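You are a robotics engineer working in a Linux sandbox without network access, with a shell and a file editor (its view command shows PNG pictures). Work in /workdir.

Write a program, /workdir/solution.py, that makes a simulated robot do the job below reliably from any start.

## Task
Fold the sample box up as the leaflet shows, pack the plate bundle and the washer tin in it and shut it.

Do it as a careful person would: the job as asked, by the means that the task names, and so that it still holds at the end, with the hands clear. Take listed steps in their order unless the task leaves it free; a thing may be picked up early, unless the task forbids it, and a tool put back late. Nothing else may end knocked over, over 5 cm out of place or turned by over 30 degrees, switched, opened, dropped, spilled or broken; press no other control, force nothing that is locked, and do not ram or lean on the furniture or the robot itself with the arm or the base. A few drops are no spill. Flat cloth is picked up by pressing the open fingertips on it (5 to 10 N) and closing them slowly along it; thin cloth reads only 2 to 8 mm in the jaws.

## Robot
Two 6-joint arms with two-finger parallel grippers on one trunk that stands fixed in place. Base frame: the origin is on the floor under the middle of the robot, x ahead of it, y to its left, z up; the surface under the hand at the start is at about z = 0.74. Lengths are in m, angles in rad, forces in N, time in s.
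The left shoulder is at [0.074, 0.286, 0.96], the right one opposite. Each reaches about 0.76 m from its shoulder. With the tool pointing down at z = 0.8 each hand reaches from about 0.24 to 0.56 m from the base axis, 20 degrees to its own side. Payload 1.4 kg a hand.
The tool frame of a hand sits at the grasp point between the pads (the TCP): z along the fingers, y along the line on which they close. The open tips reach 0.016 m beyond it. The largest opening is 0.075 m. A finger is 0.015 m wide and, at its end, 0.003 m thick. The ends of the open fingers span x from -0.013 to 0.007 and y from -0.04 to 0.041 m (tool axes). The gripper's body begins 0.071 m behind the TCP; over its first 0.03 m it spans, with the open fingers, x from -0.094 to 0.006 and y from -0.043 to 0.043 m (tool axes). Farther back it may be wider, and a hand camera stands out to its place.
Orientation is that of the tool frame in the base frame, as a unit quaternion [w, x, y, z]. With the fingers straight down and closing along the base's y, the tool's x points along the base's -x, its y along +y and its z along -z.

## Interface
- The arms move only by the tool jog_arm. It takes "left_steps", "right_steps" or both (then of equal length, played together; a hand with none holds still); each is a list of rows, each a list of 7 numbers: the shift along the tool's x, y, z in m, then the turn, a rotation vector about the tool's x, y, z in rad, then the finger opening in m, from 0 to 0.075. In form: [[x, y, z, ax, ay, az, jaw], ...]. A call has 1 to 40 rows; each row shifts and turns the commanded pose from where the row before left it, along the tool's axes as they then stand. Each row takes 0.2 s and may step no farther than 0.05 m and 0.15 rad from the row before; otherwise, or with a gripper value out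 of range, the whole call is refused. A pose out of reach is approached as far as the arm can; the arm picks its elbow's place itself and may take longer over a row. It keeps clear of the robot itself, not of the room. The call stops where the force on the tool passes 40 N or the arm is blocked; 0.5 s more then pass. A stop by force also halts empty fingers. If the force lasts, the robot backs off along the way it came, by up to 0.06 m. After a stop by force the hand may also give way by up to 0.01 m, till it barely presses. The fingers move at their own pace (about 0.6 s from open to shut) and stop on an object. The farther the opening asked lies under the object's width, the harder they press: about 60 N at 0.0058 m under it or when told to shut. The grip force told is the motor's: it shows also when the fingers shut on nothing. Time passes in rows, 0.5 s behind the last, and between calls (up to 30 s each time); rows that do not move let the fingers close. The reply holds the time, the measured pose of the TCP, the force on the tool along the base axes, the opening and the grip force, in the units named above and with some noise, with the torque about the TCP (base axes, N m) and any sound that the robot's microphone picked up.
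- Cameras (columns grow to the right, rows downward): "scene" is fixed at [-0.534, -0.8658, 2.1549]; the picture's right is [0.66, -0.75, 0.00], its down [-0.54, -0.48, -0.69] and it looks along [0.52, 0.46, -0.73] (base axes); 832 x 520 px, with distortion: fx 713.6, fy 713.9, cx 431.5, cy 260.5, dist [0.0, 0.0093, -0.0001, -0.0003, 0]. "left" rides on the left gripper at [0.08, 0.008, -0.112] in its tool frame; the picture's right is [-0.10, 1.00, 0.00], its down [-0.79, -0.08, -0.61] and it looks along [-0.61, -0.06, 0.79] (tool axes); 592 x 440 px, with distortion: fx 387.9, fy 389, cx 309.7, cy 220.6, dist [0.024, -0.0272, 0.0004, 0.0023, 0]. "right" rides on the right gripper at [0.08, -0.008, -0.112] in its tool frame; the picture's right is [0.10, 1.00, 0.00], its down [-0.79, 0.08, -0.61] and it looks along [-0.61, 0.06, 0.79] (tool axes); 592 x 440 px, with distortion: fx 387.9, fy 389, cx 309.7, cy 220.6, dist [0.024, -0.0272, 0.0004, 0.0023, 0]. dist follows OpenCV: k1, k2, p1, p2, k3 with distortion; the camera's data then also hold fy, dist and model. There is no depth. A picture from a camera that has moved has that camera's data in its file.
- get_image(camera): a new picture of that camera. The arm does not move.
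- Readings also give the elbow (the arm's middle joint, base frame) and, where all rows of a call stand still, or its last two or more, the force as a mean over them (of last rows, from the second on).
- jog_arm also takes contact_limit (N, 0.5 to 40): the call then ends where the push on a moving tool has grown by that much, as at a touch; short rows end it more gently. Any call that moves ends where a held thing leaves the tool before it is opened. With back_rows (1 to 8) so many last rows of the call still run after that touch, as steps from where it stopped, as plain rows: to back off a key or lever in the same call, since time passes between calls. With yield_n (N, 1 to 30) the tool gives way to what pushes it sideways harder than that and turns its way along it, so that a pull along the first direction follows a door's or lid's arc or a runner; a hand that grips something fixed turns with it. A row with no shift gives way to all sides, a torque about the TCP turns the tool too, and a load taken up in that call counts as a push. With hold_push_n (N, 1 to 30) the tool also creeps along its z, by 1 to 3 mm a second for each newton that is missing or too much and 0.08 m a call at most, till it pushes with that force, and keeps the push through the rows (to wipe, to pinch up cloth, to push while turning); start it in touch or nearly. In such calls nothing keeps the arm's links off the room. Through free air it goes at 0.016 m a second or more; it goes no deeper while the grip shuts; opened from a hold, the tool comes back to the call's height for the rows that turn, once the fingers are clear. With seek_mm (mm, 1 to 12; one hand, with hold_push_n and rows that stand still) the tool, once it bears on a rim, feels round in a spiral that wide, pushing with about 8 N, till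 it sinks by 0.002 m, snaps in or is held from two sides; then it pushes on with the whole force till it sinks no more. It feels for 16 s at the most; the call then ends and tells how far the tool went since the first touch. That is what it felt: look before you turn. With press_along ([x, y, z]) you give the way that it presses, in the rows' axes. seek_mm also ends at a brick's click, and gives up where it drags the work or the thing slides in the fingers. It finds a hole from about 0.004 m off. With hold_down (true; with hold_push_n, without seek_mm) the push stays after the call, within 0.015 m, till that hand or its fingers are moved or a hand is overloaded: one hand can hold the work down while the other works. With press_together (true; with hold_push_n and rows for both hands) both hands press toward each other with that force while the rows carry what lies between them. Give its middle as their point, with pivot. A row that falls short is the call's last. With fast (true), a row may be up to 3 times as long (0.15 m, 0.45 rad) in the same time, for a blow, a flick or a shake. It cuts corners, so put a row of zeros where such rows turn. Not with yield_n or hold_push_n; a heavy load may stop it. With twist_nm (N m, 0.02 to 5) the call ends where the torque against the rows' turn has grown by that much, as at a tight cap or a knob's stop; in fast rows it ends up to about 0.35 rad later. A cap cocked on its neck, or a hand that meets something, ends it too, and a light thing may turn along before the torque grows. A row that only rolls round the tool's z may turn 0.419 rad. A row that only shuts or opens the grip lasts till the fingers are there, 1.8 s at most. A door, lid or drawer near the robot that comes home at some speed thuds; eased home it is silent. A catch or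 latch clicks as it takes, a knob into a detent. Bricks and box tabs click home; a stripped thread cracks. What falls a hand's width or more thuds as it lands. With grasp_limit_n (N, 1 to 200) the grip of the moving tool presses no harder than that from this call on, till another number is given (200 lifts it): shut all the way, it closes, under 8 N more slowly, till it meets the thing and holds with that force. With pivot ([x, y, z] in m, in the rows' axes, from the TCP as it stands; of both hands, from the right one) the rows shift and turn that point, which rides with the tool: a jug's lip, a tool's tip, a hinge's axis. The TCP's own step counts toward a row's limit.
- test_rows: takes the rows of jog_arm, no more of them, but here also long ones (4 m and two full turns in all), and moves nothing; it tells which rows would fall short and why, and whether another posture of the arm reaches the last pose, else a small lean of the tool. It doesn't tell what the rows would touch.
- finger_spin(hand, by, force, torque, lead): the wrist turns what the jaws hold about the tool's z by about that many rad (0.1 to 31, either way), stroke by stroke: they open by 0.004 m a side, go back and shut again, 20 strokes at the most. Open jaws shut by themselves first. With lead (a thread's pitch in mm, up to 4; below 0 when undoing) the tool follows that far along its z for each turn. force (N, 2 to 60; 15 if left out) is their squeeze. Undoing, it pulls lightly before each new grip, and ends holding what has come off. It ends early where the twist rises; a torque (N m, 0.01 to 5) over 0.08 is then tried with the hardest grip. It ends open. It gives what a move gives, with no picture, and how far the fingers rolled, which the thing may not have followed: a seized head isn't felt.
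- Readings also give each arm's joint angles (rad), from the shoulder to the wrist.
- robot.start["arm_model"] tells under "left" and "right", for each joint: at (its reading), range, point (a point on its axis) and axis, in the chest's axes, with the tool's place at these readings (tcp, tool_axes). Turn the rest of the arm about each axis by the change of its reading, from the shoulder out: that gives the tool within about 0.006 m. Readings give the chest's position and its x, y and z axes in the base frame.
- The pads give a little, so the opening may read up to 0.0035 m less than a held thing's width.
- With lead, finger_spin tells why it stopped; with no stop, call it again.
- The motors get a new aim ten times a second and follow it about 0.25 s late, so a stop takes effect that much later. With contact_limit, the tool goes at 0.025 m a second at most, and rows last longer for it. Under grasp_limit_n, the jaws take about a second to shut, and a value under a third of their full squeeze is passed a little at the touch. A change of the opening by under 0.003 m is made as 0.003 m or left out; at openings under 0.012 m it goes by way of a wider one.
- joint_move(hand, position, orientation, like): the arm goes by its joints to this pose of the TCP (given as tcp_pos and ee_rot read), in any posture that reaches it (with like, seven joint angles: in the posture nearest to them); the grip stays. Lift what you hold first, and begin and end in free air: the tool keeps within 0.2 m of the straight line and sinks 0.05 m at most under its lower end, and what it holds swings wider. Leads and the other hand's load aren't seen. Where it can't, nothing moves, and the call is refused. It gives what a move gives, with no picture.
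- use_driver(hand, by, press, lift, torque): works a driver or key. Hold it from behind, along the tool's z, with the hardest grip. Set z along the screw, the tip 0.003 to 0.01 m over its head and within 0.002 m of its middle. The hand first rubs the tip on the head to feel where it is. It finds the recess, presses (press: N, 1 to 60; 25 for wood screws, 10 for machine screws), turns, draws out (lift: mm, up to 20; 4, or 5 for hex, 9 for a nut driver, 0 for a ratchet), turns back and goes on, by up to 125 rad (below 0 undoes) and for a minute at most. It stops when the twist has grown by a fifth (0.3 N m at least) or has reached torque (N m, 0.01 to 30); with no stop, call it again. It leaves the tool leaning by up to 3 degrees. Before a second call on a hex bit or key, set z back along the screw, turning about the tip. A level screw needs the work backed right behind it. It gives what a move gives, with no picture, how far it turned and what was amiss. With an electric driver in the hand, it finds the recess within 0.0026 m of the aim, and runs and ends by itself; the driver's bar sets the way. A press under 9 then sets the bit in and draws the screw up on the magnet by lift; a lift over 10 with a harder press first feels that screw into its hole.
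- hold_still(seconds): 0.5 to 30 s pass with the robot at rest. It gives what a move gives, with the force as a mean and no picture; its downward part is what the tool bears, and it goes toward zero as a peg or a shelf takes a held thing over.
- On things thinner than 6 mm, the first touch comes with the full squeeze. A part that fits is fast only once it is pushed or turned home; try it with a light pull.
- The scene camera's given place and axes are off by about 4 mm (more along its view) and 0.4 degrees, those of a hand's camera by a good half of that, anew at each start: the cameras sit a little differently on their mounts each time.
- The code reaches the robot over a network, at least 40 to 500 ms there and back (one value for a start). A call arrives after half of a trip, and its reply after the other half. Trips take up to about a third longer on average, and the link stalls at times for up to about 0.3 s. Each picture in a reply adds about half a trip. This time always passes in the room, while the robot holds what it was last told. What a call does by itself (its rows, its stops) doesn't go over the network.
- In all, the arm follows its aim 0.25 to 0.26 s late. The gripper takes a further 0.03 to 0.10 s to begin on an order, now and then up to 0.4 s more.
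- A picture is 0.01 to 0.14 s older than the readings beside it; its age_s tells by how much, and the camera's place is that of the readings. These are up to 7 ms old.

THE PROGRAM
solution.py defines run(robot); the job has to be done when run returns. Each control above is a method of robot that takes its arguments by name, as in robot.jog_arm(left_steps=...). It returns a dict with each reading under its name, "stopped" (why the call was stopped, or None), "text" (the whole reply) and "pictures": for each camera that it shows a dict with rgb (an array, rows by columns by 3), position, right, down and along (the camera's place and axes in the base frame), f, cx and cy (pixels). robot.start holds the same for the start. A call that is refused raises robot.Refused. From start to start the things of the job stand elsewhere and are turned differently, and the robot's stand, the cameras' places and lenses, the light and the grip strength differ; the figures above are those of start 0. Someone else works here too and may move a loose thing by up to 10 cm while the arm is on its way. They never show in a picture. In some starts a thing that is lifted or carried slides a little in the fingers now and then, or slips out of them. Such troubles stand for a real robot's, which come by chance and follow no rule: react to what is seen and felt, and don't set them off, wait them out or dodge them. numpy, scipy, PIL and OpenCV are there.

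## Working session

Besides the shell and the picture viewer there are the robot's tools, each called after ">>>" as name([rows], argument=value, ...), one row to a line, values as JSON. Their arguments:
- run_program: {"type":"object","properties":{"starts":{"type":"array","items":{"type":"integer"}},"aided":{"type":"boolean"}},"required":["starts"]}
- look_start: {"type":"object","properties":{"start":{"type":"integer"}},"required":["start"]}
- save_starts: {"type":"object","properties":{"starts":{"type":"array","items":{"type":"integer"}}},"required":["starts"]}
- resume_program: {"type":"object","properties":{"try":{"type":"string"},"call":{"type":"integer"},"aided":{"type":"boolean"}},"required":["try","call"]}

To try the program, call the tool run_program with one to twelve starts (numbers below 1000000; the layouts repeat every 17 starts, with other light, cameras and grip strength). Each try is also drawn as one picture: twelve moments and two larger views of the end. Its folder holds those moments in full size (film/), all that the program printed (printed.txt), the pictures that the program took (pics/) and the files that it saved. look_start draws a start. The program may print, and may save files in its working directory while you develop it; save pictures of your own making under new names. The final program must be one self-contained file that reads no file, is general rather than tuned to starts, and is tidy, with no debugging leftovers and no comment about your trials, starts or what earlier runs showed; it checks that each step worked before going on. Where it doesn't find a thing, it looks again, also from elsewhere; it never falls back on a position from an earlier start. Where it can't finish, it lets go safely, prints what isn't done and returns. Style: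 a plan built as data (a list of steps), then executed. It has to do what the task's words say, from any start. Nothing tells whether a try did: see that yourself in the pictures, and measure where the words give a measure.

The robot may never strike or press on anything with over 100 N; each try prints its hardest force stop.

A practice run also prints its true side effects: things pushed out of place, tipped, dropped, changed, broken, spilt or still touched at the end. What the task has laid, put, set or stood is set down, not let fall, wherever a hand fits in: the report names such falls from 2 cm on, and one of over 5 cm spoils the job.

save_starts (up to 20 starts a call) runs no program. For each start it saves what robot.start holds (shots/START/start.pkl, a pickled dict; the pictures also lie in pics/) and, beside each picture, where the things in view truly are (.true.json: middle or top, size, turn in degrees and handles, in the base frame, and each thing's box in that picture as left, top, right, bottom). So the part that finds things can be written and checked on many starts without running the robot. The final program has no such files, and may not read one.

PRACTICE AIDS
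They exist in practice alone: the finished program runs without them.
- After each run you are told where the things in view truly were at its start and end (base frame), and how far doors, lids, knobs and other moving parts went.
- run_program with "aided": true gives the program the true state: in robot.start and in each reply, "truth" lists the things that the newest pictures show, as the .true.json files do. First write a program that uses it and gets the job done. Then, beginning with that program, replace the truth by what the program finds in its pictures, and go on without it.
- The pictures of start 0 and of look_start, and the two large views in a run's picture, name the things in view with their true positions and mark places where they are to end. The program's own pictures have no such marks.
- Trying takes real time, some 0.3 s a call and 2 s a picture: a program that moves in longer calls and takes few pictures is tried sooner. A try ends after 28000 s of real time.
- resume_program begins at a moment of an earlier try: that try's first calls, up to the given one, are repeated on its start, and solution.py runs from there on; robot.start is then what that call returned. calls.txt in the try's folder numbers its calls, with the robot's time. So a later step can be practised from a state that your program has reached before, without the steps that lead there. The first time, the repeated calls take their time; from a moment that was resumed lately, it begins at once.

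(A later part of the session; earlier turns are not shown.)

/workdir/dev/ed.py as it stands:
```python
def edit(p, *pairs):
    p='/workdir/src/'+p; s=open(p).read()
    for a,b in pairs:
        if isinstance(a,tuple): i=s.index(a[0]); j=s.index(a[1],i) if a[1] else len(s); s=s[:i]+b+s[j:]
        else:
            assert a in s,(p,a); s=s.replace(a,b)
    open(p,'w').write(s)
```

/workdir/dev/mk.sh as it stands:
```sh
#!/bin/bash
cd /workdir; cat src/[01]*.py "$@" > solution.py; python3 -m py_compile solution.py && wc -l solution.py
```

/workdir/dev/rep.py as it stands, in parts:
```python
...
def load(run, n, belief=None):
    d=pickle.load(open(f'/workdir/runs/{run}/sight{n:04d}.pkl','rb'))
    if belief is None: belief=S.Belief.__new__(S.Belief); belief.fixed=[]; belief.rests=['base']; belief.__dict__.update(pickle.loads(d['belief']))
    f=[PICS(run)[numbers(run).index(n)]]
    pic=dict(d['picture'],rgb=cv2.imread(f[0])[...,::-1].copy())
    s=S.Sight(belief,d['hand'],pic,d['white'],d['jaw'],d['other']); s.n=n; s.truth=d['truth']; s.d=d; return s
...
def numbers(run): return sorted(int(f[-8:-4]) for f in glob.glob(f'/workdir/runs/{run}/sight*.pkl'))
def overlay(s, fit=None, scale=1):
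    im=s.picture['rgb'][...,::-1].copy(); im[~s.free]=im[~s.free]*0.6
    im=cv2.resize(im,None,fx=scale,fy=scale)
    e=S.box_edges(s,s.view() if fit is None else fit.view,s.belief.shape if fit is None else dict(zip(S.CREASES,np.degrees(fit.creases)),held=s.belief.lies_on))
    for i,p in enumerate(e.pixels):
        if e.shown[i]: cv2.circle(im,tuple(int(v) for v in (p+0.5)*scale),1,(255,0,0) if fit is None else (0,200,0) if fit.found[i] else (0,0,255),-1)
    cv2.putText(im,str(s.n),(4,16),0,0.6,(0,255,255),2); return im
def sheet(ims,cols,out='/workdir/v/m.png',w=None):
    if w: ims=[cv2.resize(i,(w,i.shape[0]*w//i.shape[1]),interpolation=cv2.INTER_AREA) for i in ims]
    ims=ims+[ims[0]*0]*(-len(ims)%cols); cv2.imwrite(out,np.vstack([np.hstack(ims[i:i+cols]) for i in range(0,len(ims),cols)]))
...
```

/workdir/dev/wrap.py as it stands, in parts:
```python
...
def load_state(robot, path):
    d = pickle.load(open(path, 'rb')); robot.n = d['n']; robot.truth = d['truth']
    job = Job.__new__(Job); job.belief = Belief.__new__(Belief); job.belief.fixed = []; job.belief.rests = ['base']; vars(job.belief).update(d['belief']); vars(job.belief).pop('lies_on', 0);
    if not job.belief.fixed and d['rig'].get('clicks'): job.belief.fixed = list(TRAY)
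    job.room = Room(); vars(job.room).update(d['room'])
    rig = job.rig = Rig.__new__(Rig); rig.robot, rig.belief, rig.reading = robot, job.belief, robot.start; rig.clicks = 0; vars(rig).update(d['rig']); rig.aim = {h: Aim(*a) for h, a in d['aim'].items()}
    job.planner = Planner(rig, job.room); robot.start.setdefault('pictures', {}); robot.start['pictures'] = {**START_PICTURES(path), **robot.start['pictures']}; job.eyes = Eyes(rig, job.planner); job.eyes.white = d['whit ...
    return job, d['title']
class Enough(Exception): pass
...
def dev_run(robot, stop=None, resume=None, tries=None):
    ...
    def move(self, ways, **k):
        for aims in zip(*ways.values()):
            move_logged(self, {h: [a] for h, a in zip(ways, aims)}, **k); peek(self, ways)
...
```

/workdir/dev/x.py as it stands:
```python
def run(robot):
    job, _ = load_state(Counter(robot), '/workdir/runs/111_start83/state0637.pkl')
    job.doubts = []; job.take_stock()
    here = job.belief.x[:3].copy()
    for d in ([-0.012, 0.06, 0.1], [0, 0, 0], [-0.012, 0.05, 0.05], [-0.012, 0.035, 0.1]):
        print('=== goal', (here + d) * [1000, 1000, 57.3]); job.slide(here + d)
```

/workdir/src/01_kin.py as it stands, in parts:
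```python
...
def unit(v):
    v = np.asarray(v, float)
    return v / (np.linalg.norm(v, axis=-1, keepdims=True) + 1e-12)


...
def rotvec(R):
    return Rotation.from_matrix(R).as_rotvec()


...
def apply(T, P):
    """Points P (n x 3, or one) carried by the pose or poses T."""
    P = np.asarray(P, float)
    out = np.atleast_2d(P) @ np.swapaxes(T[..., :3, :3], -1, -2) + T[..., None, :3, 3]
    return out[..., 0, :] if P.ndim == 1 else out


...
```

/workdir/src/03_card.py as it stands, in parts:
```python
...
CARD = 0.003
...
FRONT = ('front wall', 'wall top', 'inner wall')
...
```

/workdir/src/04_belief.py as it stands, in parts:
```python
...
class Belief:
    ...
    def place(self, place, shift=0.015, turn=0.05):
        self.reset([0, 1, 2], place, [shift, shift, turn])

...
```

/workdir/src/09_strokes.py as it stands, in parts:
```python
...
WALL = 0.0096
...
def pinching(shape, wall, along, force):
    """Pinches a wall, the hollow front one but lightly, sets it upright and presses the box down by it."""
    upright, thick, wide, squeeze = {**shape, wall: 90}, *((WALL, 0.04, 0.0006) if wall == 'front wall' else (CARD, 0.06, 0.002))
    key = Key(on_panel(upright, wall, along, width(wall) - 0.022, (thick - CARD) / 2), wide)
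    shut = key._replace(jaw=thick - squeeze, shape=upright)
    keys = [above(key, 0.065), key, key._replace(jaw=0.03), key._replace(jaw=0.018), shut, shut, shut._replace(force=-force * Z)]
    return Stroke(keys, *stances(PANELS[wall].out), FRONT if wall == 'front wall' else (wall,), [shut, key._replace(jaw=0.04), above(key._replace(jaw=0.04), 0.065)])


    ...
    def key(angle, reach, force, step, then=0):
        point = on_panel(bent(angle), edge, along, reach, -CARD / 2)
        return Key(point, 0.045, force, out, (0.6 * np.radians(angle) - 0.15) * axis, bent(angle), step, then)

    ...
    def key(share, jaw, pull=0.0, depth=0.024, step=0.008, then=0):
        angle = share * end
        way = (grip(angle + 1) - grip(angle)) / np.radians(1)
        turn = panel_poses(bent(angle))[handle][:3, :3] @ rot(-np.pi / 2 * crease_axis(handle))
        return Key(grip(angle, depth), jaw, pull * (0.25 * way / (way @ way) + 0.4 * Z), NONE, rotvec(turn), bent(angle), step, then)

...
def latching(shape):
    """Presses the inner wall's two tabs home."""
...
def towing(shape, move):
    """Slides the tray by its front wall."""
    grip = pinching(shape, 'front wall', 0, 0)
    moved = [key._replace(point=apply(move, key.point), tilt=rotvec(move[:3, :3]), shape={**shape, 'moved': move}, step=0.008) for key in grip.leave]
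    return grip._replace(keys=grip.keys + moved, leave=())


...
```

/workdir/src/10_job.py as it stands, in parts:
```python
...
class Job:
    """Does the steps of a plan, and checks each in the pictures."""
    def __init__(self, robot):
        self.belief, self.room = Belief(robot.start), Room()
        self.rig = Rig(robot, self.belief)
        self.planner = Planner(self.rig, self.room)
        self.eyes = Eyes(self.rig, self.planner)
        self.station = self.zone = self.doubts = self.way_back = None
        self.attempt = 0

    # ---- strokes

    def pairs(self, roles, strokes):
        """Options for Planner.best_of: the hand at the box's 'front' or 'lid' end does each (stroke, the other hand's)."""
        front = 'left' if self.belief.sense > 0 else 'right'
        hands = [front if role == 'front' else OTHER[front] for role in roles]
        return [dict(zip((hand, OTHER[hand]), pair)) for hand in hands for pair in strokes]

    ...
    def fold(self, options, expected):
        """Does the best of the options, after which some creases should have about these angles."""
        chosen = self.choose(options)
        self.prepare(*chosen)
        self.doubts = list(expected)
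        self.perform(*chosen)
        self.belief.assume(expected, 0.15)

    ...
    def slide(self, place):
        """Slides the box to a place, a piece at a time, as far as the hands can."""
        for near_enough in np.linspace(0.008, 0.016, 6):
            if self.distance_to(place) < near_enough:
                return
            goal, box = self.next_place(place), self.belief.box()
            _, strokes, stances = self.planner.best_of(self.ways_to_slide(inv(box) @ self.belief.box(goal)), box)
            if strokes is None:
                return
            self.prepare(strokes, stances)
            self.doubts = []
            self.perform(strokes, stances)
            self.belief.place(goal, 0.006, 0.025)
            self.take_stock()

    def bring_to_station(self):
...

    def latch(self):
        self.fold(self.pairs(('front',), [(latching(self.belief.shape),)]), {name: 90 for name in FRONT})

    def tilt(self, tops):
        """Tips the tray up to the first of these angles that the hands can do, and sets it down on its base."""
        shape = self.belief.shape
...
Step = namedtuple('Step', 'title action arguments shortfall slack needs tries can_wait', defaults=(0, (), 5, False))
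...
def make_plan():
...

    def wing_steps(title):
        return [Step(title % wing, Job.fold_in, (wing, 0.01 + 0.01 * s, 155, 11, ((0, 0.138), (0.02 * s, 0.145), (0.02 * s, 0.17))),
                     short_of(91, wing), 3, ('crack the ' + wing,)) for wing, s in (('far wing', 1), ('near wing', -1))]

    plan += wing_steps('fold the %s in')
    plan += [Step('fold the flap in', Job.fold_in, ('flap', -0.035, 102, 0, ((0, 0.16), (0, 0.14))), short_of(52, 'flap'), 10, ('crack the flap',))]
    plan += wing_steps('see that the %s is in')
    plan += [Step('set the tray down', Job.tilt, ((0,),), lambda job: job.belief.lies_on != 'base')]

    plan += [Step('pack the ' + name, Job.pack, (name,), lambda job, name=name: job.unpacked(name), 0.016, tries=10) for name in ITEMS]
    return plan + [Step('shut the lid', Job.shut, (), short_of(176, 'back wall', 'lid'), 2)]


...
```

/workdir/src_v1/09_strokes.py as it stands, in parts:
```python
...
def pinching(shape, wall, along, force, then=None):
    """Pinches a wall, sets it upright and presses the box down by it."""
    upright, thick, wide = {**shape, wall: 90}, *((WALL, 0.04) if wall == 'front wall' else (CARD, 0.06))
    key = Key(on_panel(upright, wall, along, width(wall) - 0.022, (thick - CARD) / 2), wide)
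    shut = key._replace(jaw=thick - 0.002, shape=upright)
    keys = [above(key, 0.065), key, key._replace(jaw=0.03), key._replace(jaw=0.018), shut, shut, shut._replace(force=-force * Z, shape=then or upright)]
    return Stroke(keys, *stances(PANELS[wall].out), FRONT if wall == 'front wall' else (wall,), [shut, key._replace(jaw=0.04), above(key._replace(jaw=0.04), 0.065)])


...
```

>>> resume_program(try="111_start83", call=637, aided=true)

```text
start 83: the program crashed; ended at 2165 s after 58 calls; force stops 0; side effects: none; picture: runs/114_start83/film.png
truly, at the start (base frame, m): sample box middle [0.326, 0.072, 0.741], turned -3.0 degrees; plate bundle middle [0.261, -0.228, 0.748], turned -57.0 degrees; sample box inside top [0.326, 0.074, 0.743], turned -3.0 degrees; washer tin middle [0.406, -0.211, 0.748], turned -77.0 degrees; sample box back wall middle [0.332, 0.181, 0.741], turned to -0.0 degrees (shut 90.0, open 0.0); sample box left side middle [0.212, 0.079, 0.741], turned to -0.0 degrees (shut 90.0, open 0.0); sample box left back ear middle [0.218, 0.186, 0.741], turned to 0.0 degrees (shut 90.0, open 0.0); sample box right side middle [0.44, 0.065, 0.741], turned to -0.0 degrees (shut 90.0, open 0.0); sample box right back ear middle [0.446, 0.173, 0.741], turned to 0.0 degrees (shut 90.0, open 0.0); sample box front wall middle [0.32, -0.037, 0.741], turned to -0.0 degrees (shut 90.0, open 0.0); sample box lid middle [0.338, 0.285, 0.741], turned to 0.0 degrees (shut 90.0, open 0.0); sample box left front ear middle [0.206, -0.029, 0.741], turned to -0.0 degrees (shut 90.0, open 0.0); sample box wall top middle [0.318, -0.068, 0.741], turned to -0.0 degrees (shut 90.0, open 0.0); sample box right front ear middle [0.433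, -0.042, 0.741], turned to -0.0 degrees (shut 90.0, open 0.0); sample box left lid wing middle [0.235, 0.294, 0.741], turned to 0.0 degrees (shut 90.0, open 0.0); sample box inner wall middle [0.316, -0.098, 0.741], turned to 0.0 degrees (shut 90.0, open 0.0)
truly, at the end (base frame, m): sample box middle [0.349, -0.114, 0.741], turned 1.0 degrees; plate bundle middle [0.361, -0.475, 0.748], turned -57.0 degrees; sample box inside top [0.349, -0.112, 0.743], turned 1.0 degrees; washer tin middle [0.507, -0.435, 0.748], turned -77.0 degrees; sample box lid flap middle [0.344, 0.155, 0.858], turned to 58.6 degrees (shut 90.0, open 0.0); sample box left lid wing middle [0.268, 0.077, 0.821], turned to 102.9 degrees (shut 90.0, open 0.0); sample box left side middle [0.262, -0.116, 0.769], turned to 89.8 degrees (shut 90.0, open 0.0); sample box left back ear middle [0.29, -0.035, 0.769], turned to 86.8 degrees (shut 90.0, open 0.0); sample box lid middle [0.345, 0.085, 0.801], turned to -1.7 degrees (shut 90.0, open 0.0); sample box wall top middle [0.35, -0.192, 0.797], turned to 81.1 degrees (shut 90.0, open 0.0); sample box left front ear middle [0.293, -0.193, 0.769], turned to 89.6 degrees (shut 90.0, open 0.0); sample box back wall middle [0.347, -0.008, 0.754], turned to 28.0 degrees (shut 90.0, open 0.0); sample box inner wall middle [0.35, -0.189, 0.77], turned to 98.0 degrees (shut 90.0, open 0.0); sample box front wall middle [0.351, -0.196, 0.769], turned to 89.6 degrees (shut 90.0, open 0.0); sample box right back ear middle [0.404, -0.034, 0.769], turned to 87.9 degrees (shut 90.0, open 0.0); sample box right lid wing middle [0.43, 0.08, 0.822], turned to 83.7 degrees (shut 90.0, open 0.0)
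truly, parts that move: sample box back wall turns from 90 (shut) to 0 (open) degrees: -0 at the start, -0 to 32.4 on the way, 28 at the end; sample box left side turns from 90 (shut) to 0 (open) degrees: -0 at the start, -0 to 89.8 on the way, 89.8 at the end; sample box left back ear turns from 90 (shut) to 0 (open) degrees: 0 at the start, 0 to 87.3 on the way, 86.8 at the end; sample box right side turns from 90 (shut) to 0 (open) degrees: -0 at the start, -0 to 90.6 on the way, 90.6 at the end; sample box right back ear turns from 90 (shut) to 0 (open) degrees: 0 at the start, 0 to 87.9 on the way, 87.9 at the end; sample box front wall turns from 90 (shut) to 0 (open) degrees: -0 at the start, -0 to 89.6 on the way, 89.6 at the end; sample box lid turns from 90 (shut) to 0 (open) degrees: 0 at the start, -1.7 to 0 on the way, -1.7 at the end; sample box left front ear turns from 90 (shut) to 0 (open) degrees: -0 at the start, -0 to 89.6 on the way, 89.6 at the end
Traceback (most recent call last):
  File "solution.py", line 2465, in run
    print('=== goal', (here + d) * [1000, 1000, 57.3]); job.slide(here + d)
                                                        ~~~~~~~~~^^^^^^^^^^
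  File "solution.py", line 1937, in slide
    self.take_stock()
    ~~~~~~~~~~~~~~~^^
  File "solution.py", line 2382, in stock_logged
    try: _stock(self)
         ~~~~~~^^^^^^
  File "solution.py", line 2183, in take_stock
    self.eyes.look(self.doubts)
    ~~~~~~~~~~~~~~^^^^^^^^^^^^^
  File "solution.py", line 1435, in look
    raise Failure('the box is not to be made out')
<run_path>.Failure: the box is not to be made out
```

```bash
cd /workdir; grep -E "^===|wt |^[a-z].*:|\[.*err" runs/114_start83/log.txt | sed -E 's/ +/ /g' | cut -c1-80
```

```text
 #640 2033s cpu1 back wall [ 350.5 -146. -3.2] err [ 2. -2.3 0. ] tilt 30
 wt 90(81!!) iw 90(98!!) bw 31(31) flap 68(69) nw 103(103) nbe 88(87) fw 87(84) 
=== goal [338.5 -86. 2.6]
 #647 2050s cpu3 back wall [ 350.3 -109.2 1.2] err [ 1.4 -2.3 -0.1] tilt 31
 wt 90(81!!) iw 90(98!!) bw 31(31) flap 63(58) nw 103(103) nbe 88(87) fw 85(84) 
 #655 2070s cpu5 back wall [ 347.9 -102.8 1.8] err [ 1.4 -3. -0.2] tilt 32
 wt 90(81!!) iw 90(98!!) bw 32(32) flap 59(58) nw 103(103) nbe 88(87) fw 83(84) 
 #663 2090s cpu7 back wall [346.4 -98.9 2. ] err [ 1.5 -3.1 -0.2] tilt 32
 wt 90(81!!) iw 90(98!!) bw 32(32) flap 58(59) nw 103(103) nbe 87(87) fw 83(84) 
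 #672 2114s cpu9 back wall [345.6 -97.5 2.1] err [ 1.6 -3.3 -0.2] tilt 32
 wt 90(81!!) iw 90(98!!) bw 33(32) flap 57(59) nw 103(103) nbe 87(87) fw 83(84) 
 #681 2138s cpu11 back wall [344.5 -95.3 2.2] err [ 1.6 -3.2 -0.2] tilt 32
 wt 90(81!!) iw 90(98!!) bw 32(32) flap 57(59) nw 103(103) nbe 87(87) fw 84(84) 
=== goal [ 350.5 -146. -3.2]
 #695 2164s cpu15 base [ 350.5 -146. -3.2] err [ 1.5 -32. -4.3] tilt 0
 wt 90(81!!) iw 90(98!!) bw 32(28) flap 57(59) nw 103(103) nbe 87(87) fw 83(84) 
```

```bash
cd /workdir; sed -n '/=== goal \[ 350/,$p' runs/114_start83/log.txt | sed -E 's/ +/ /g' | cut -c1-150 | paste -sd'|' | cut -c1-1800; cd dev; cat > /tmp/o.py <<'EOF'
from rep import *
run='114_start83'
sheet([overlay(load(run,n)) for n in numbers(run)[-6:]],3,w=520)
EOF
PYTHONPATH=$PYTHONPATH:. python3 /tmp/o.py
```

```text
=== goal [ 350.5 -146. -3.2]| plan cost 0.2 option 0 of 12 {'r': ([-0.0, -0.0, -1.0], [0.87, 0.49, -0.0]), 'l': ([0.0, -0.48, -0.88], [0.0, 0.88, -0.48])} at [344.5 -95.3] 0.7s| fit #684 r 32/40 [ 0.7 -0.8 0.3] 0.1s| fit #685 l 38/46 [-0. -1. 0.4] 0.0s| #686 r aim [-17.9 83.7 73. ] miss [ 2.4 0.5 -0.6] F [ 0. 0. -0.6] w50.0| #686 l aim [-30.3 210.3 74. ] miss [-2.8 1.9 0.3] F [-0.2 -0. -1.7] w50.0| fit #688 r 32/229 [-0. 0. -0.] 0.1s| fit #689 l 49/119 [ 0. 0. -0.] 0.1s| #695 2164s cpu15 base [ 350.5 -146. -3.2] err [ 1.5 -32. -4.3] tilt 0| wt 90(81!!) iw 90(98!!) bw 32(28) flap 57(59) nw 103(103) nbe 87(87) fw 83(84) fbe 87(88)
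```

View /workdir/v/m.png

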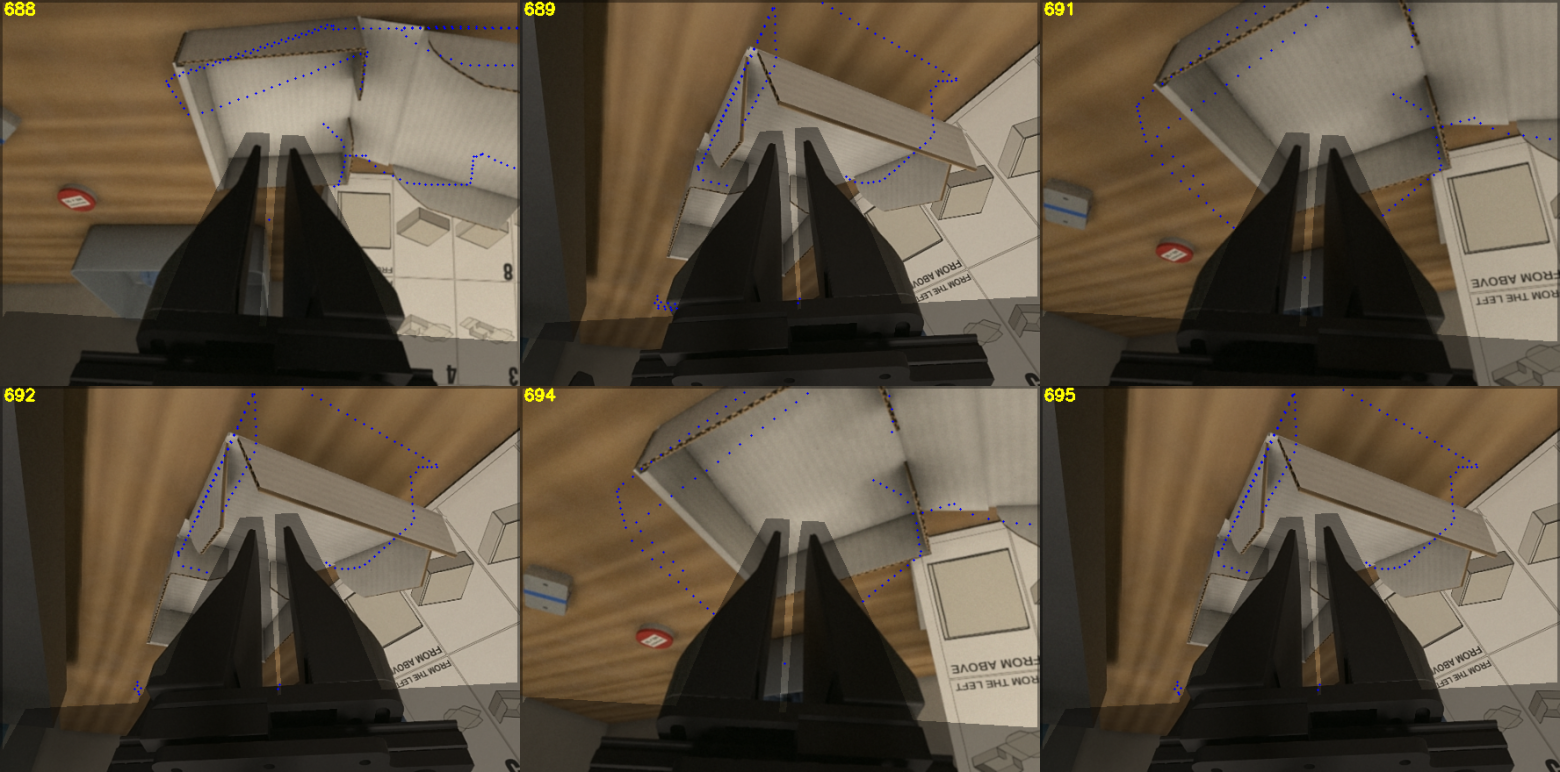

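```bash
cd /workdir; sed -i 's#111_start83/state0637#111_start83/state0678#' dev/x.py; dev/mk.sh dev/wrap.py dev/x.py
```

```text
2465 solution.py
```

>>> resume_program(try="111_start83", call=678, aided=true)

```text
start 83: the program ran to its end; ended at 2313 s after 72 calls; force stops 0; side effects: none; picture: runs/115_start83/film.png
truly, at the start (base frame, m): sample box middle [0.326, 0.072, 0.741], turned -3.0 degrees; plate bundle middle [0.261, -0.228, 0.748], turned -57.0 degrees; sample box inside top [0.326, 0.074, 0.743], turned -3.0 degrees; washer tin middle [0.406, -0.211, 0.748], turned -77.0 degrees; sample box back wall middle [0.332, 0.181, 0.741], turned to -0.0 degrees (shut 90.0, open 0.0); sample box left side middle [0.212, 0.079, 0.741], turned to -0.0 degrees (shut 90.0, open 0.0); sample box left back ear middle [0.218, 0.186, 0.741], turned to 0.0 degrees (shut 90.0, open 0.0); sample box right side middle [0.44, 0.065, 0.741], turned to -0.0 degrees (shut 90.0, open 0.0); sample box right back ear middle [0.446, 0.173, 0.741], turned to 0.0 degrees (shut 90.0, open 0.0); sample box front wall middle [0.32, -0.037, 0.741], turned to -0.0 degrees (shut 90.0, open 0.0); sample box lid middle [0.338, 0.285, 0.741], turned to 0.0 degrees (shut 90.0, open 0.0); sample box left front ear middle [0.206, -0.029, 0.741], turned to -0.0 degrees (shut 90.0, open 0.0); sample box wall top middle [0.318, -0.068, 0.741], turned to -0.0 degrees (shut 90.0, open 0.0); sample box right front ear middle [0.433, -0.042, 0.741], turned to -0.0 degrees (shut 90.0, open 0.0); sample box left lid wing middle [0.235, 0.294, 0.741], turned to 0.0 degrees (shut 90.0, open 0.0); sample box inner wall middle [0.316, -0.098, 0.741], turned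 to 0.0 degrees (shut 90.0, open 0.0)
truly, at the end (base frame, m): sample box middle [0.336, -0.11, 0.741], turned 1.0 degrees; plate bundle middle [0.299, -0.109, 0.751], turned 90.0 degrees; sample box inside top [0.336, -0.108, 0.743], turned 1.0 degrees; washer tin middle [0.37, -0.106, 0.751], turned -72.0 degrees; sample box left side middle [0.249, -0.111, 0.769], turned to 89.3 degrees (shut 90.0, open 0.0); sample box left back ear middle [0.277, -0.031, 0.769], turned to 87.3 degrees (shut 90.0, open 0.0); sample box lid flap middle [0.333, 0.147, 0.87], turned to 69.2 degrees (shut 90.0, open 0.0); sample box left front ear middle [0.279, -0.189, 0.769], turned to 89.6 degrees (shut 90.0, open 0.0); sample box wall top middle [0.337, -0.188, 0.797], turned to 74.9 degrees (shut 90.0, open 0.0); sample box inner wall middle [0.337, -0.185, 0.771], turned to 104.1 degrees (shut 90.0, open 0.0); sample box front wall middle [0.337, -0.192, 0.769], turned to 89.7 degrees (shut 90.0, open 0.0); sample box back wall middle [0.335, -0.005, 0.756], turned to 31.3 degrees (shut 90.0, open 0.0); sample box left lid wing middle [0.256, 0.076, 0.828], turned to 102.9 degrees (shut 90.0, open 0.0); sample box right back ear middle [0.392, -0.029, 0.769], turned to 86.9 degrees (shut 90.0, open 0.0); sample box right side middle [0.423, -0.109, 0.769], turned to 89.4 degrees (shut 90.0, open 0.0); sample box lid middle [0.334, 0.085, 0.809], turned to -1.1 degrees (shut 90.0, open 0.0)
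truly, parts that move: sample box back wall turns from 90 (shut) to 0 (open) degrees: -0 at the start, -0 to 31.3 on the way, 31.3 at the end; sample box left side turns from 90 (shut) to 0 (open) degrees: -0 at the start, -0 to 90 on the way, 89.3 at the end; sample box left back ear turns from 90 (shut) to 0 (open) degrees: 0 at the start, 0 to 87.3 on the way, 87.3 at the end; sample box right side turns from 90 (shut) to 0 (open) degrees: -0 at the start, -0 to 90.6 on the way, 89.4 at the end; sample box right back ear turns from 90 (shut) to 0 (open) degrees: 0 at the start, 0 to 86.9 on the way, 86.9 at the end; sample box front wall turns from 90 (shut) to 0 (open) degrees: -0 at the start, -0 to 90.4 on the way, 89.7 at the end; sample box lid turns from 90 (shut) to 0 (open) degrees: 0 at the start, -1.1 to 0 on the way, -1.1 at the end; sample box left front ear turns from 90 (shut) to 0 (open) degrees: -0 at the start, -0 to 89.6 on the way, 89.6 at the end
```

```bash
cd /workdir; grep -E "^===|wt |^[a-z].*:|\[.*err" runs/115_start83/log.txt | sed -E 's/ +/ /g' | cut -c1-66 | paste -sd' ' | sed 's/ #/\n#/g; s/===/\n===/g' | cut -c1-100
```

```text
#681 2141s cpu1 base [ 348.4 -147.1 -3.8] err [ 2.9 -1.6 -0.1] ti  wt 90(81!!) iw 90(98!!) bw 30(31)
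=== goal [336.4 -87.1 2. ] 
#691 2164s cpu3 base [338.7 -98.2 1. ] err [ 2.4 -2.1 -0.2] tilt   wt 90(80!!) iw 90(99!!) bw 30(31)
#701 2187s cpu4 base [339.2 -95.6 1.2] err [ 2.2 -1.8 -0.2] tilt   wt 90(79!!) iw 90(100!!) bw 31(31
=== goal [ 348.4 -147.1 -3.8] 
#712 2212s cpu6 base [ 347.1 -141.7 -2.8] err [ 2.9 -2. 0. ] tilt  wt 90(78!!) iw 90(101!!) bw 31(31
=== goal [336.4 -97.1 -0.9] 
#722 2235s cpu7 base [ 340.5 -107.9 -2. ] err [ 2.7 -1.6 -0. ] ti  wt 90(77!!) iw 90(102!!) bw 31(31
#728 2254s cpu8 base [ 339.9 -107.9 -2.1] err [ 2.4 -1.9 -0.1] ti  wt 90(76!!) iw 90(103!!) bw 31(31
#734 2274s cpu9 base [ 339.9 -107.9 -2. ] err [ 2.6 -2. -0.1] til  wt 90(75!!) iw 90(104!!) bw 31(31
#740 2291s cpu11 base [ 339.5 -106.8 -2.2] err [ 2.3 -0.2 0.1] ti  wt 90(75!!) iw 90(104!!) bw 31(31
=== goal [ 336.4 -112.1 2. ] 
#750 2312s cpu12 base [ 338.8 -111.3 0.8] err [ 2.9 -1.4 0.1] til  wt 90(75!!) iw 90(104!!) bw 32(31
```

```bash
cd /workdir/dev; cat > /tmp/e.py <<'EOF'
from ed import edit
edit('09_strokes.py', ('''    """Pinches a wall, the hollow front one but lightly, sets it upright and presses the box down by it."""
    upright, thick, wide, squeeze = {**shape, wall: 90}, *((WALL, 0.04, 0.0006) if wall == 'front wall' else (CARD, 0.06, 0.002))
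''', '''    """Pinches a wall, sets it upright and presses the box down by it."""
    upright, thick, wide = {**shape, wall: 90}, *((WALL, 0.04) if wall == 'front wall' else (CARD, 0.06))
'''), ('key._replace(jaw=thick - squeeze, shape=upright)', 'key._replace(jaw=thick - 0.002, shape=upright)'),
('''    """Slides the tray by its front wall."""
    grip = pinching(shape, 'front wall', 0, 0)
    moved = [key._replace(point=apply(move, key.point), tilt=rotvec(move[:3, :3]), shape={**shape, 'moved': move}, step=0.008) for key in grip.leave]
    return grip._replace(keys=grip.keys + moved, leave=())
''', '''    """Slides the tray by its front wall. The hand trails its aim, so it waits to catch up before it lets go."""
    grip = pinching(shape, 'front wall', 0, 0)
    moved = [key._replace(point=apply(move, key.point), tilt=rotvec(move[:3, :3]), shape={**shape, 'moved': move}, step=0.008) for key in grip.leave]
    return grip._replace(keys=grip.keys + [moved[0]._replace(then=0.5)] + moved, leave=())
'''))
EOF
PYTHONPATH=$PYTHONPATH:. python3 /tmp/e.py; cd ..; sed -n 1,159p src/06_rig.py; dev/mk.sh dev/wrap.py dev/x.py
```

```text
# ---------------------------------------------------------------- moving the arms

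MOST_LEAD = 0.1, 0.29
Aim = namedtuple('Aim', 'pose jaw force at step', defaults=(NONE, END, 0.02))


def tips_at(R, point, across=0.0):
    """The tool pose that puts the finger ends (or the point that far across them) there."""
    return pose(R, point - R @ END - R[..., 1] * np.asarray(across)[..., None])


def shifted(aim, shift):
    return aim._replace(pose=pose(p=shift) @ aim.pose)


def blend(A, B, share):
    """Poses between A and B; the finger ends go straight."""
    R = A[:3, :3] @ rot(share[:, None] * rotvec(A[:3, :3].T @ B[:3, :3]))
    a, b = apply(A, END), apply(B, END)
    return tips_at(R, a + share[:, None] * (b - a))


def lead(hand, q, force, at):
    """How far the joints must be asked beyond their places for a point of the tool to exert a force, and what share
    of the force they can be asked for."""
    frames = chain(hand, q)
    point = frames[6][..., :3, 3] + (frames[6][..., :3, :3] @ at[..., None])[..., 0]
    extra = torques(frames, point, force) * (1 / STIFFNESS + FLEX)
    change = fk(hand, q + extra) - frames[6]
    far, turned = np.linalg.norm(change[..., :3, 3], axis=-1), np.linalg.norm(change[..., :3, :3], axis=(-1, -2)) / np.sqrt(2)
    share = 1 / np.maximum(1, np.maximum(far / MOST_LEAD[0], turned / MOST_LEAD[1]))
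    return extra * share[..., None], share


def joint_paths(ways):
    """Postures, a row apart, that lead each hand of {hand: [postures]} through its own, all ending together."""
    marks = {h: np.r_[0, np.cumsum(np.abs(np.diff(qs, axis=0) * [1.4, 1.4, 1.4, 1, 1, 1]).max(1) + 1e-6)] for h, qs in ways.items()}
    share = np.linspace(0, 1, 2 + int(max(m[-1] for m in marks.values()) / 0.12))
    return {h: np.stack([np.interp(share * marks[h][-1], marks[h], q) for q in np.transpose(qs)], 1) for h, qs in ways.items()}


class Rig:
    """Moves the soft arms to true poses: it asks for as much more as friction and the wanted force take up."""

    def __init__(self, robot, belief):
        self.robot, self.belief, self.reading, self.carrying, self.clicks = robot, belief, robot.start, None, 0
        self.jaw = {h: min(0.075, self.opening(h)) for h in SIDE}
        self.sent, self.q, self.lag, self.aim = {}, {}, {}, {}
        self.settle()

    def call(self, control, **arguments):
        self.reading = getattr(self.robot, control)(**arguments)
        self.clicks += sum(line.count('click') for line in self.reading['text'].split('\n') if line.startswith('heard'))

    def opening(self, hand):
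        return self.reading[hand + '_grip_width']

    def joints(self, hand):
        return ik(hand, read_pose(self.reading, hand))[0]

    def tool(self, hand):
        load = STIFFNESS * (ik(hand, self.sent[hand])[0] - self.joints(hand))
        return self.belief.tool(hand, self.joints(hand) - FLEX * load)

    def miss(self, hand):
        """How far the working finger's end is from where it is meant to be."""
        aim = self.aim[hand]
        return apply(self.tool(hand), aim.at) - apply(aim.pose, aim.at)

    def anchor(self, hand):
        """Makes the commanded pose that of the readings."""
        T = self.sent[hand] = read_pose(self.reading, hand)
        x, y, z, w = Rotation.from_matrix(T[:3, :3]).as_quat()
        with suppress(self.robot.Refused):
            self.call('joint_move', hand=hand, position=T[:3, 3].tolist(), orientation=[w, x, y, z])

    def settle(self):
        """Takes the arms as they stand."""
        for h in SIDE:
            self.anchor(h)
            self.q[h], self.lag[h] = ik(h, self.sent[h])[0], np.zeros(6)
            self.aim[h] = Aim(self.belief.tool(h, self.q[h]), self.jaw[h])

    def commands(self, hand, qs, loads):
        out = []
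        for q, extra in zip(qs, lead(hand, qs, loads[:, :3], loads[:, 3:])[0]):
            self.lag[hand] = np.clip(self.lag[hand] + 4 * (q - self.q[hand]), -DEAD_BAND, DEAD_BAND)
            self.q[hand] = q
            out.append(np.clip(q + extra + self.lag[hand], LIMITS[:, 0] + 0.01, LIMITS[:, 1] - 0.01))
        return fk(hand, np.array(out))

    def rows(self, goals):
        """Splits {hand: [(pose, opening)]} into rows: the goal's number, {hand: row} and {hand: pose after it}."""
        at = {h: self.sent[h] for h in goals}
        for number, goal in enumerate(zip(*goals.values())):
            steps = [as_vector(inv(at[h]) @ T) for h, (T, _) in zip(goals, goal)]
            count = 1 + int(max(max(np.linalg.norm(s[:3]) / 0.045, np.linalg.norm(s[3:]) / 0.14) for s in steps))
            for poses in zip(*(blend(at[h], T, np.arange(1, count + 1) / count) for h, (T, _) in zip(goals, goal))):
                row = {h: as_vector(inv(at[h]) @ T).tolist() + [float(jaw)] for h, T, (_, jaw) in zip(goals, poses, goal)}
                at = dict(zip(goals, poses))
                yield number, row, at

    def send(self, goals, **options):
        """Commands {hand: [(pose, opening)]}. A stop because card left a grip drops the push of both hands;
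        that is taken up again."""
        rows = list(self.rows(goals))
        for first in range(0, len(rows), 40):
            part = rows[first:first + 40]
            self.call('jog_arm', **{h + '_steps': [row[h] for _, row, _ in part] for h in goals}, **options)
            why = self.reading['stopped'] or ('out of reach' if 'out of reach' in self.reading['text'] else None)
            stop_row = re.search(r'in row (\d+)', why or '')
            number, row, at = part[min(int(stop_row.group(1)), len(part)) - 1 if stop_row else -1]
            for h in goals:
                self.sent[h], self.jaw[h] = at[h], row[h][6]
            if why and 'left the tool' in why and not self.carrying:
                pushes = {h: [(self.sent[h], self.jaw[h])] * 2 for h in SIDE}
                for h in SIDE:
                    self.anchor(h)
                self.send(pushes)
                return self.send({h: goal[number:] for h, goal in goals.items()}, **options)
            if why:
                self.settle()
                raise Failure('an arm was stopped: ' + why)

    def move(self, ways, **options):
        """Leads the hands through {hand: [aims]} in straight lines, in step with each other."""
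        poses, jaws, loads = ({h: [] for h in ways} for _ in range(3))
        at = dict(self.aim)
        for aims in zip(*ways.values()):
            count = np.ceil(max(max(np.linalg.norm(apply(aim.pose, END) - apply(at[h].pose, END)) / aim.step,
                                    np.linalg.norm(as_vector(inv(at[h].pose) @ aim.pose)[3:]) / 0.12,
                                    np.linalg.norm(aim.force - at[h].force) / 3, 1) for h, aim in zip(ways, aims)))
            share = np.arange(1, count + 1) / count
            for h, aim in zip(ways, aims):
                now, at[h] = at[h], aim
                poses[h] += list(blend(now.pose, aim.pose, share))
                jaws[h] += list(now.jaw + share * (aim.jaw - now.jaw))
                loads[h] += list(np.linspace(np.r_[now.force, now.at], np.r_[aim.force, aim.at], len(share) + 1)[1:])
        postures = {h: self.belief.joints(h, np.array(poses[h])) for h in ways}
        if min(margin.min() for _, margin in postures.values()) < 0:
            raise Failure('a hand cannot reach')
        self.aim = at
        self.send({h: list(zip(self.commands(h, postures[h][0], np.array(loads[h])), jaws[h])) for h in ways}, **options)

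    def swing(self, paths, aims):
        """Leads the hands by their joints along {hand: postures} to {hand: aim}."""
        self.aim = {**self.aim, **aims}
        self.send({h: [(T, aims[h].jaw) for T in self.commands(h, qs[1:], np.zeros((len(qs) - 1, 6)))] for h, qs in paths.items()})

    def grip(self, hand, jaw, rows=4, **options):
        """Opens or shuts the fingers where they stand."""
        self.aim[hand] = self.aim[hand]._replace(jaw=jaw)
        self.send({hand: [(self.sent[hand], jaw)] * rows}, **options)
        return self.opening(hand)

    def wait(self, seconds):
        self.call('hold_still', seconds=seconds)
2465 solution.py
```

>>> resume_program(try="111_start83", call=678, aided=true)

```text
start 83: the program ran to its end; ended at 2290 s after 60 calls; force stops 0; side effects: none; picture: runs/116_start83/film.png
truly, at the start (base frame, m): sample box middle [0.326, 0.072, 0.741], turned -3.0 degrees; plate bundle middle [0.261, -0.228, 0.748], turned -57.0 degrees; sample box inside top [0.326, 0.074, 0.743], turned -3.0 degrees; washer tin middle [0.406, -0.211, 0.748], turned -77.0 degrees; sample box back wall middle [0.332, 0.181, 0.741], turned to -0.0 degrees (shut 90.0, open 0.0); sample box left side middle [0.212, 0.079, 0.741], turned to -0.0 degrees (shut 90.0, open 0.0); sample box left back ear middle [0.218, 0.186, 0.741], turned to 0.0 degrees (shut 90.0, open 0.0); sample box right side middle [0.44, 0.065, 0.741], turned to -0.0 degrees (shut 90.0, open 0.0); sample box right back ear middle [0.446, 0.173, 0.741], turned to 0.0 degrees (shut 90.0, open 0.0); sample box front wall middle [0.32, -0.037, 0.741], turned to -0.0 degrees (shut 90.0, open 0.0); sample box lid middle [0.338, 0.285, 0.741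], turned to 0.0 degrees (shut 90.0, open 0.0); sample box left front ear middle [0.206, -0.029, 0.741], turned to -0.0 degrees (shut 90.0, open 0.0); sample box wall top middle [0.318, -0.068, 0.741], turned to -0.0 degrees (shut 90.0, open 0.0); sample box right front ear middle [0.433, -0.042, 0.741], turned to -0.0 degrees (shut 90.0, open 0.0); sample box left lid wing middle [0.235, 0.294, 0.741], turned to 0.0 degrees (shut 90.0, open 0.0); sample box inner wall middle [0.316, -0.098, 0.741], turned to 0.0 degrees (shut 90.0, open 0.0)
truly, at the end (base frame, m): sample box middle [0.338, -0.11, 0.741], turned 1.0 degrees; plate bundle middle [0.302, -0.11, 0.751], turned 90.0 degrees; sample box inside top [0.338, -0.109, 0.743], turned 1.0 degrees; washer tin middle [0.372, -0.106, 0.751], turned -72.0 degrees; sample box left side middle [0.251, -0.112, 0.769], turned to 89.5 degrees (shut 90.0, open 0.0); sample box left back ear middle [0.279, -0.032, 0.769], turned to 87.2 degrees (shut 90.0, open 0.0); sample box lid flap middle [0.334, 0.147, 0.87], turned to 69.2 degrees (shut 90.0, open 0.0); sample box left front ear middle [0.282, -0.19, 0.769], turned to 89.6 degrees (shut 90.0, open 0.0); sample box wall top middle [0.339, -0.189, 0.797], turned to 74.8 degrees (shut 90.0, open 0.0); sample box inner wall middle [0.339, -0.185, 0.771], turned to 104.1 degrees (shut 90.0, open 0.0); sample box front wall middle [0.34, -0.192, 0.769], turned to 89.7 degrees (shut 90.0, open 0.0); sample box back wall middle [0.336, -0.005, 0.756], turned to 31.4 degrees (shut 90.0, open 0.0); sample box left lid wing middle [0.258, 0.076, 0.828], turned to 102.9 degrees (shut 90.0, open 0.0); sample box right back ear middle [0.394, -0.029, 0.769], turned to 86.8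 degrees (shut 90.0, open 0.0); sample box right side middle [0.424, -0.109, 0.769], turned to 90.6 degrees (shut 90.0, open 0.0); sample box lid middle [0.335, 0.085, 0.809], turned to -1.1 degrees (shut 90.0, open 0.0)
truly, parts that move: sample box back wall turns from 90 (shut) to 0 (open) degrees: -0 at the start, -0 to 31.4 on the way, 31.4 at the end; sample box left side turns from 90 (shut) to 0 (open) degrees: -0 at the start, -0 to 90 on the way, 89.5 at the end; sample box left back ear turns from 90 (shut) to 0 (open) degrees: 0 at the start, 0 to 87.3 on the way, 87.2 at the end; sample box right side turns from 90 (shut) to 0 (open) degrees: -0 at the start, -0 to 90.6 on the way, 90.6 at the end; sample box right back ear turns from 90 (shut) to 0 (open) degrees: 0 at the start, 0 to 86.9 on the way, 86.8 at the end; sample box front wall turns from 90 (shut) to 0 (open) degrees: -0 at the start, -0 to 90.4 on the way, 89.7 at the end; sample box lid turns from 90 (shut) to 0 (open) degrees: 0 at the start, -1.1 to 0 on the way, -1.1 at the end; sample box left front ear turns from 90 (shut) to 0 (open) degrees: -0 at the start, -0 to 89.6 on the way, 89.6 at the end
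```

```bash
cd /workdir; grep -E "^===|wt |^[a-z].*:|\[.*err| aim " runs/116_start83/log.txt | sed -E 's/ +/ /g' | cut -c1-76 | paste -sd' ' | sed 's/ #/\n#/g; s/===/\n===/g' | cut -c1-100
```

```text
#681 2141s cpu1 base [ 348.7 -147.1 -3.7] err [ 3.2 -1.6 -0.1] tilt 0  wt 90(81!!) iw 90(98!!) bw 30
=== goal [336.7 -87.1 2. ] 
#684 r aim [ 8.1 -18.8 35. ] miss [ 0.2 -5. -2.7] F [-0.5 -2. -1.3] w9.0 
#686 r aim [ 8.1 -18.8 100. ] miss [-0.9 -2.9 -0.7] F [ 0.7 -0.2 -0.6] w40. 
#689 2162s cpu3 base [339.5 -94.7 0.6] err [ 2. -2.1 -0.4] tilt 0  wt 90(80!!) iw 90(99!!) bw 30(31)
#692 r aim [ 0.9 -70.6 35. ] miss [ 2.2 -6.1 -2.6] F [ 1.3 -2.7 -1.5] w9.0 
#694 r aim [ 0.9 -70.6 100. ] miss [-0.1 -1.1 -0.3] F [ 0.7 0.4 -0.9] w40.0 
#697 2184s cpu4 base [341. -95.3 0.8] err [ 3.2 -1.8 -0.1] tilt 0  wt 90(79!!) iw 90(100!!) bw 30(31
#700 r aim [ 2.5 -70.1 35. ] miss [ 0.9 -6.2 -3. ] F [ 0.1 -2.1 -2. ] w9.0 
#702 r aim [ 2.5 -70.1 100. ] miss [-0.3 -1.3 -0.4] F [-0.2 0.6 -1.6] w40.0 
#705 2206s cpu5 base [340.7 -96.1 0.7] err [ 2.9 -2.7 -0.2] tilt 0  wt 90(78!!) iw 90(101!!) bw 31(3
=== goal [ 348.7 -147.1 -3.7] 
#708 r aim [ -1.4 -129.2 35. ] miss [ 3. 2.3 -3.2] F [-0.1 1.2 -2.9] w8.8 
#710 r aim [ -1.4 -129.2 100. ] miss [ 1.3 -0.1 -0. ] F [-0.2 0.4 -1. ] w39 
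#714 2229s cpu7 base [ 348.9 -145.1 -3.4] err [ 3. -2.4 -0.1] tilt 0  wt 90(77!!) iw 90(102!!) bw 31
=== goal [336.7 -97.1 -0.9] 
#717 r aim [ 11.5 -31. 35. ] miss [ 0.4 -6.1 -2.5] F [ 0.4 -1.7 -1.5] w8.8 
#719 r aim [ 11.5 -31. 100. ] miss [-0.2 -2.6 -0.6] F [-1.3 0.2 -0.4] w39.8 
#722 2250s cpu8 base [ 340.3 -105.1 -1.8] err [ 3. -2.3 -0.1] tilt 0  wt 90(76!!) iw 90(103!!) bw 31
#725 r aim [ 2.6 -70.4 35. ] miss [-0.3 -6. -2.5] F [-0.1 -2.3 -1.1] w8.8 
#727 r aim [ 2.6 -70.4 100. ] miss [-0.7 -3. -0.6] F [ 0.2 -0.1 -0.6] w39.8 
#730 2270s cpu9 base [ 337.4 -104.3 -2.3] err [ 0.1 -1.1 -0.5] tilt 0  wt 90(75!!) iw 90(104!!) bw 3
=== goal [ 336.7 -112.1 2. ] 
#733 r aim [ -5.5 -85.9 35. ] miss [ 2.7 0.6 -4. ] F [0. 0.9 0.6] w8.8 
#735 r aim [ -5.5 -85.9 100. ] miss [ 0.4 -1.2 -0.4] F [0.6 0.4 0. ] w39.8 
#738 2289s cpu11 base [ 340.7 -112. 0.8] err [ 2.5 -1.6 -0.1] tilt 0  wt 90(75!!) iw 90(104!!) bw 32
```

```bash
cd /workdir/dev; cat > /tmp/e.py <<'EOF'
from ed import edit
edit('09_strokes.py', ('''    """Slides the tray by its front wall. The hand trails its aim, so it waits to catch up before it lets go."""
''', '''    """Slides the tray by its front wall."""
'''), ('''    return grip._replace(keys=grip.keys + [moved[0]._replace(then=0.5)] + moved, leave=())
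''', '''    pull = moved[0]._replace(force=1.3 * unit(moved[0].point - grip.keys[-1].point))
    return grip._replace(keys=grip.keys + [pull] + moved, leave=())
'''))
edit('10_job.py', ('''        self.attempt = 0

''', '''        self.attempt = self.tows = 0

'''), ('''            self.belief.place(goal, 0.006, 0.025)
''', '''            self.belief.place(goal, 0.006, 0.025)
            self.tows += bool(self.belief.fixed)
'''), ('''    def latch(self):
        self.fold(self.pairs(('front',), [(latching(self.belief.shape),)]), {name: 90 for name in FRONT})
''', '''    def latch(self):
        """Presses the inner wall's tabs home; each tow by that wall works them up a little."""
        self.fold(self.pairs(('front',), [(latching(self.belief.shape),)]), {name: 90 for name in FRONT})
        self.tows = 0
'''), ('''    plan += [Step('set the tray down', Job.tilt, ((0,),), lambda job: job.belief.lies_on != 'base')]
''', '''    plan += [Step('set the tray down', Job.tilt, ((0,),), lambda job: job.belief.lies_on != 'base'),
             Step('press the tabs once more', Job.latch, (), lambda job: job.tows - 2, tries=2, can_wait=True)]
'''))
EOF
PYTHONPATH=$PYTHONPATH:. python3 /tmp/e.py; cd ..; grep -n "def unit" -A 3 src/01_kin.py; sed -i 's/job.way_back = None; vars/job.way_back = None; job.tows = 0; vars/' dev/wrap.py; cat > dev/x.py <<'EOF'
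def run(robot):
    global load_state
    old = load_state
    def load_state(r, p):
        job = old(r, p)[0]; job.tows = 9; return job, 'see that the far wing is in'
    dev_run(robot, resume='/workdir/runs/111_start83/state0637.pkl')
EOF
dev/mk.sh dev/wrap.py dev/x.py
```

```text
23:def unit(v):
24-    v = np.asarray(v, float)
25-    return v / (np.linalg.norm(v, axis=-1, keepdims=True) + 1e-12)
26-
2470 solution.py
```

>>> resume_program(try="111_start83", call=637, aided=true)

```text
start 83: the program ran to its end; ended at 2346 s after 110 calls; force stops 0; side effects: none; picture: runs/117_start83/film.png
truly, at the start (base frame, m): sample box middle [0.326, 0.072, 0.741], turned -3.0 degrees; plate bundle middle [0.261, -0.228, 0.748], turned -57.0 degrees; sample box inside top [0.326, 0.074, 0.743], turned -3.0 degrees; washer tin middle [0.406, -0.211, 0.748], turned -77.0 degrees; sample box back wall middle [0.332, 0.181, 0.741], turned to -0.0 degrees (shut 90.0, open 0.0); sample box left side middle [0.212, 0.079, 0.741], turned to -0.0 degrees (shut 90.0, open 0.0); sample box left back ear middle [0.218, 0.186, 0.741], turned to 0.0 degrees (shut 90.0, open 0.0); sample box right side middle [0.44, 0.065, 0.741], turned to -0.0 degrees (shut 90.0, open 0.0); sample box right back ear middle [0.446, 0.173, 0.741], turned to 0.0 degrees (shut 90.0, open 0.0); sample box front wall middle [0.32, -0.037, 0.741], turned to -0.0 degrees (shut 90.0, open 0.0); sample box lid middle [0.338, 0.285, 0.741], turned to 0.0 degrees (shut 90.0, open 0.0); sample box left front ear middle [0.206, -0.029, 0.741], turned to -0.0 degrees (shut 90.0, open 0.0); sample box wall top middle [0.318, -0.068, 0.741], turned to -0.0 degrees (shut 90.0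, open 0.0); sample box right front ear middle [0.433, -0.042, 0.741], turned to -0.0 degrees (shut 90.0, open 0.0); sample box left lid wing middle [0.235, 0.294, 0.741], turned to 0.0 degrees (shut 90.0, open 0.0); sample box inner wall middle [0.316, -0.098, 0.741], turned to 0.0 degrees (shut 90.0, open 0.0)
truly, at the end (base frame, m): sample box middle [0.329, -0.076, 0.741], turned 5.0 degrees; folded work shirt middle [0.34, 0.646, 0.769], turned -89.0 degrees; sample box wall top middle [0.336, -0.154, 0.797], turned to 79.2 degrees (shut 90.0, open 0.0); sample box front wall middle [0.336, -0.157, 0.769], turned to 89.6 degrees (shut 90.0, open 0.0); sample box inner wall middle [0.336, -0.15, 0.771], turned to 100.0 degrees (shut 90.0, open 0.0); ear defenders middle [-0.05, -0.75, 1.001], turned 170.0 degrees
truly, parts that move: sample box back wall turns from 90 (shut) to 0 (open) degrees: -0 at the start, -0 to 90.4 on the way, 87.9 at the end; sample box left side turns from 90 (shut) to 0 (open) degrees: -0 at the start, -0 to 89.9 on the way, 89.8 at the end; sample box left back ear turns from 90 (shut) to 0 (open) degrees: 0 at the start, 0 to 90 on the way, 89.5 at the end; sample box right side turns from 90 (shut) to 0 (open) degrees: -0 at the start, -0 to 90.6 on the way, 90.5 at the end; sample box right back ear turns from 90 (shut) to 0 (open) degrees: 0 at the start, 0 to 89.5 on the way, 89.5 at the end; sample box front wall turns from 90 (shut) to 0 (open) degrees: -0 at the start, -0 to 90.4 on the way, 89.6 at the end; sample box lid turns from 90 (shut) to 0 (open) degrees: 0 at the start, -0.8 to 94.6 on the way, 94.6 at the end; sample box left front ear turns from 90 (shut) to 0 (open) degrees: -0 at the start, -0 to 90 on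 the way, 89.6 at the end
END None
```

```bash
cd /workdir; sed -n '/once more/,$p' runs/117_start83/log.txt | grep -E "^===|wt |^[a-z].*:|\[.*err|59\. \]|\*\*|!! #" | sed -E 's/ +/ /g' | cut -c1-86 | paste -sd' ' | sed 's/ #/\n#/g; s/===//g' | cut -c1-130
```

```text
#660 2115s press the tabs once more attempt 0 
#663 r aim [ 35. -77.5 59. ] miss [ 3.5 -0.1 0.4] F [ 0.5 -0.8 29.2] w0.0 
#665 r aim [-35. -77.5 59. ] miss [ 3. -2.5 0.7] F [ 1. 0. 29.2] w0.0 
#671 2149s cpu14 base [ 347.5 -148. -4. ] err [ 2. -2.2 -0.2] tilt 0  wt 90(81!!) iw 90(98!!) bw 30(31) flap 68(69) nw 104(103) nb
#671 2149s pack the plate bundle attempt 0 
#688 2190s cpu17 base [ 346.8 -148.2 -4.2] err [ 1.3 -2.4 -0.3] tilt 0  wt 90(81!!) iw 90(98!!) bw 31(31) flap 70(69) nw 104(103) 
#688 2190s pack the washer tin attempt 0  !!
#696 stopped in row 7 (right hand): the held thing left the tool; the commanded po  **
#696 heard: thud pack the washer tin: an arm was stopped: stopped in row 7 (right hand): the held thing 
#705 2225s cpu20 base [ 348.2 -147.7 -3.9] err [ 2.6 -1.9 -0.1] tilt 0  wt 90(81!!) iw 90(98!!) bw 31(31) flap 68(69) nw 104(103) 
#705 2225s pack the washer tin attempt 1 
#723 2261s cpu22 base [ 347.8 -146.9 -4. ] err [ 2.2 -1.1 -0.2] tilt 0  wt 90(81!!) iw 90(98!!) bw 31(31) flap 69(69) nw 104(103) 
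#723 2261s shut the lid attempt 0 
#729 2282s cpu26 base [ 341.1 -113.6 -0.2] err [ 2. -1.6 -0.2] tilt 0  wt 90(80!!) iw 90(99!!) bw 31(31) flap 70(69) nw 103(103) n
#735 2302s cpu27 base [331.5 -74.8 4.6] err [ 2.3 -1.2 0. ] tilt 0  wt 90(79!!) iw 90(100!!) bw 31(31) flap 70(69) nw 103(103) nbe
#746 2337s cpu30 base [333. -77.6 4.9] err [ 3.5 -1.5 0.3] tilt 0  wt 90(79!!) iw 90(100!!) bw 87(88) lid 94(95) flap 87(85) nw 10
```

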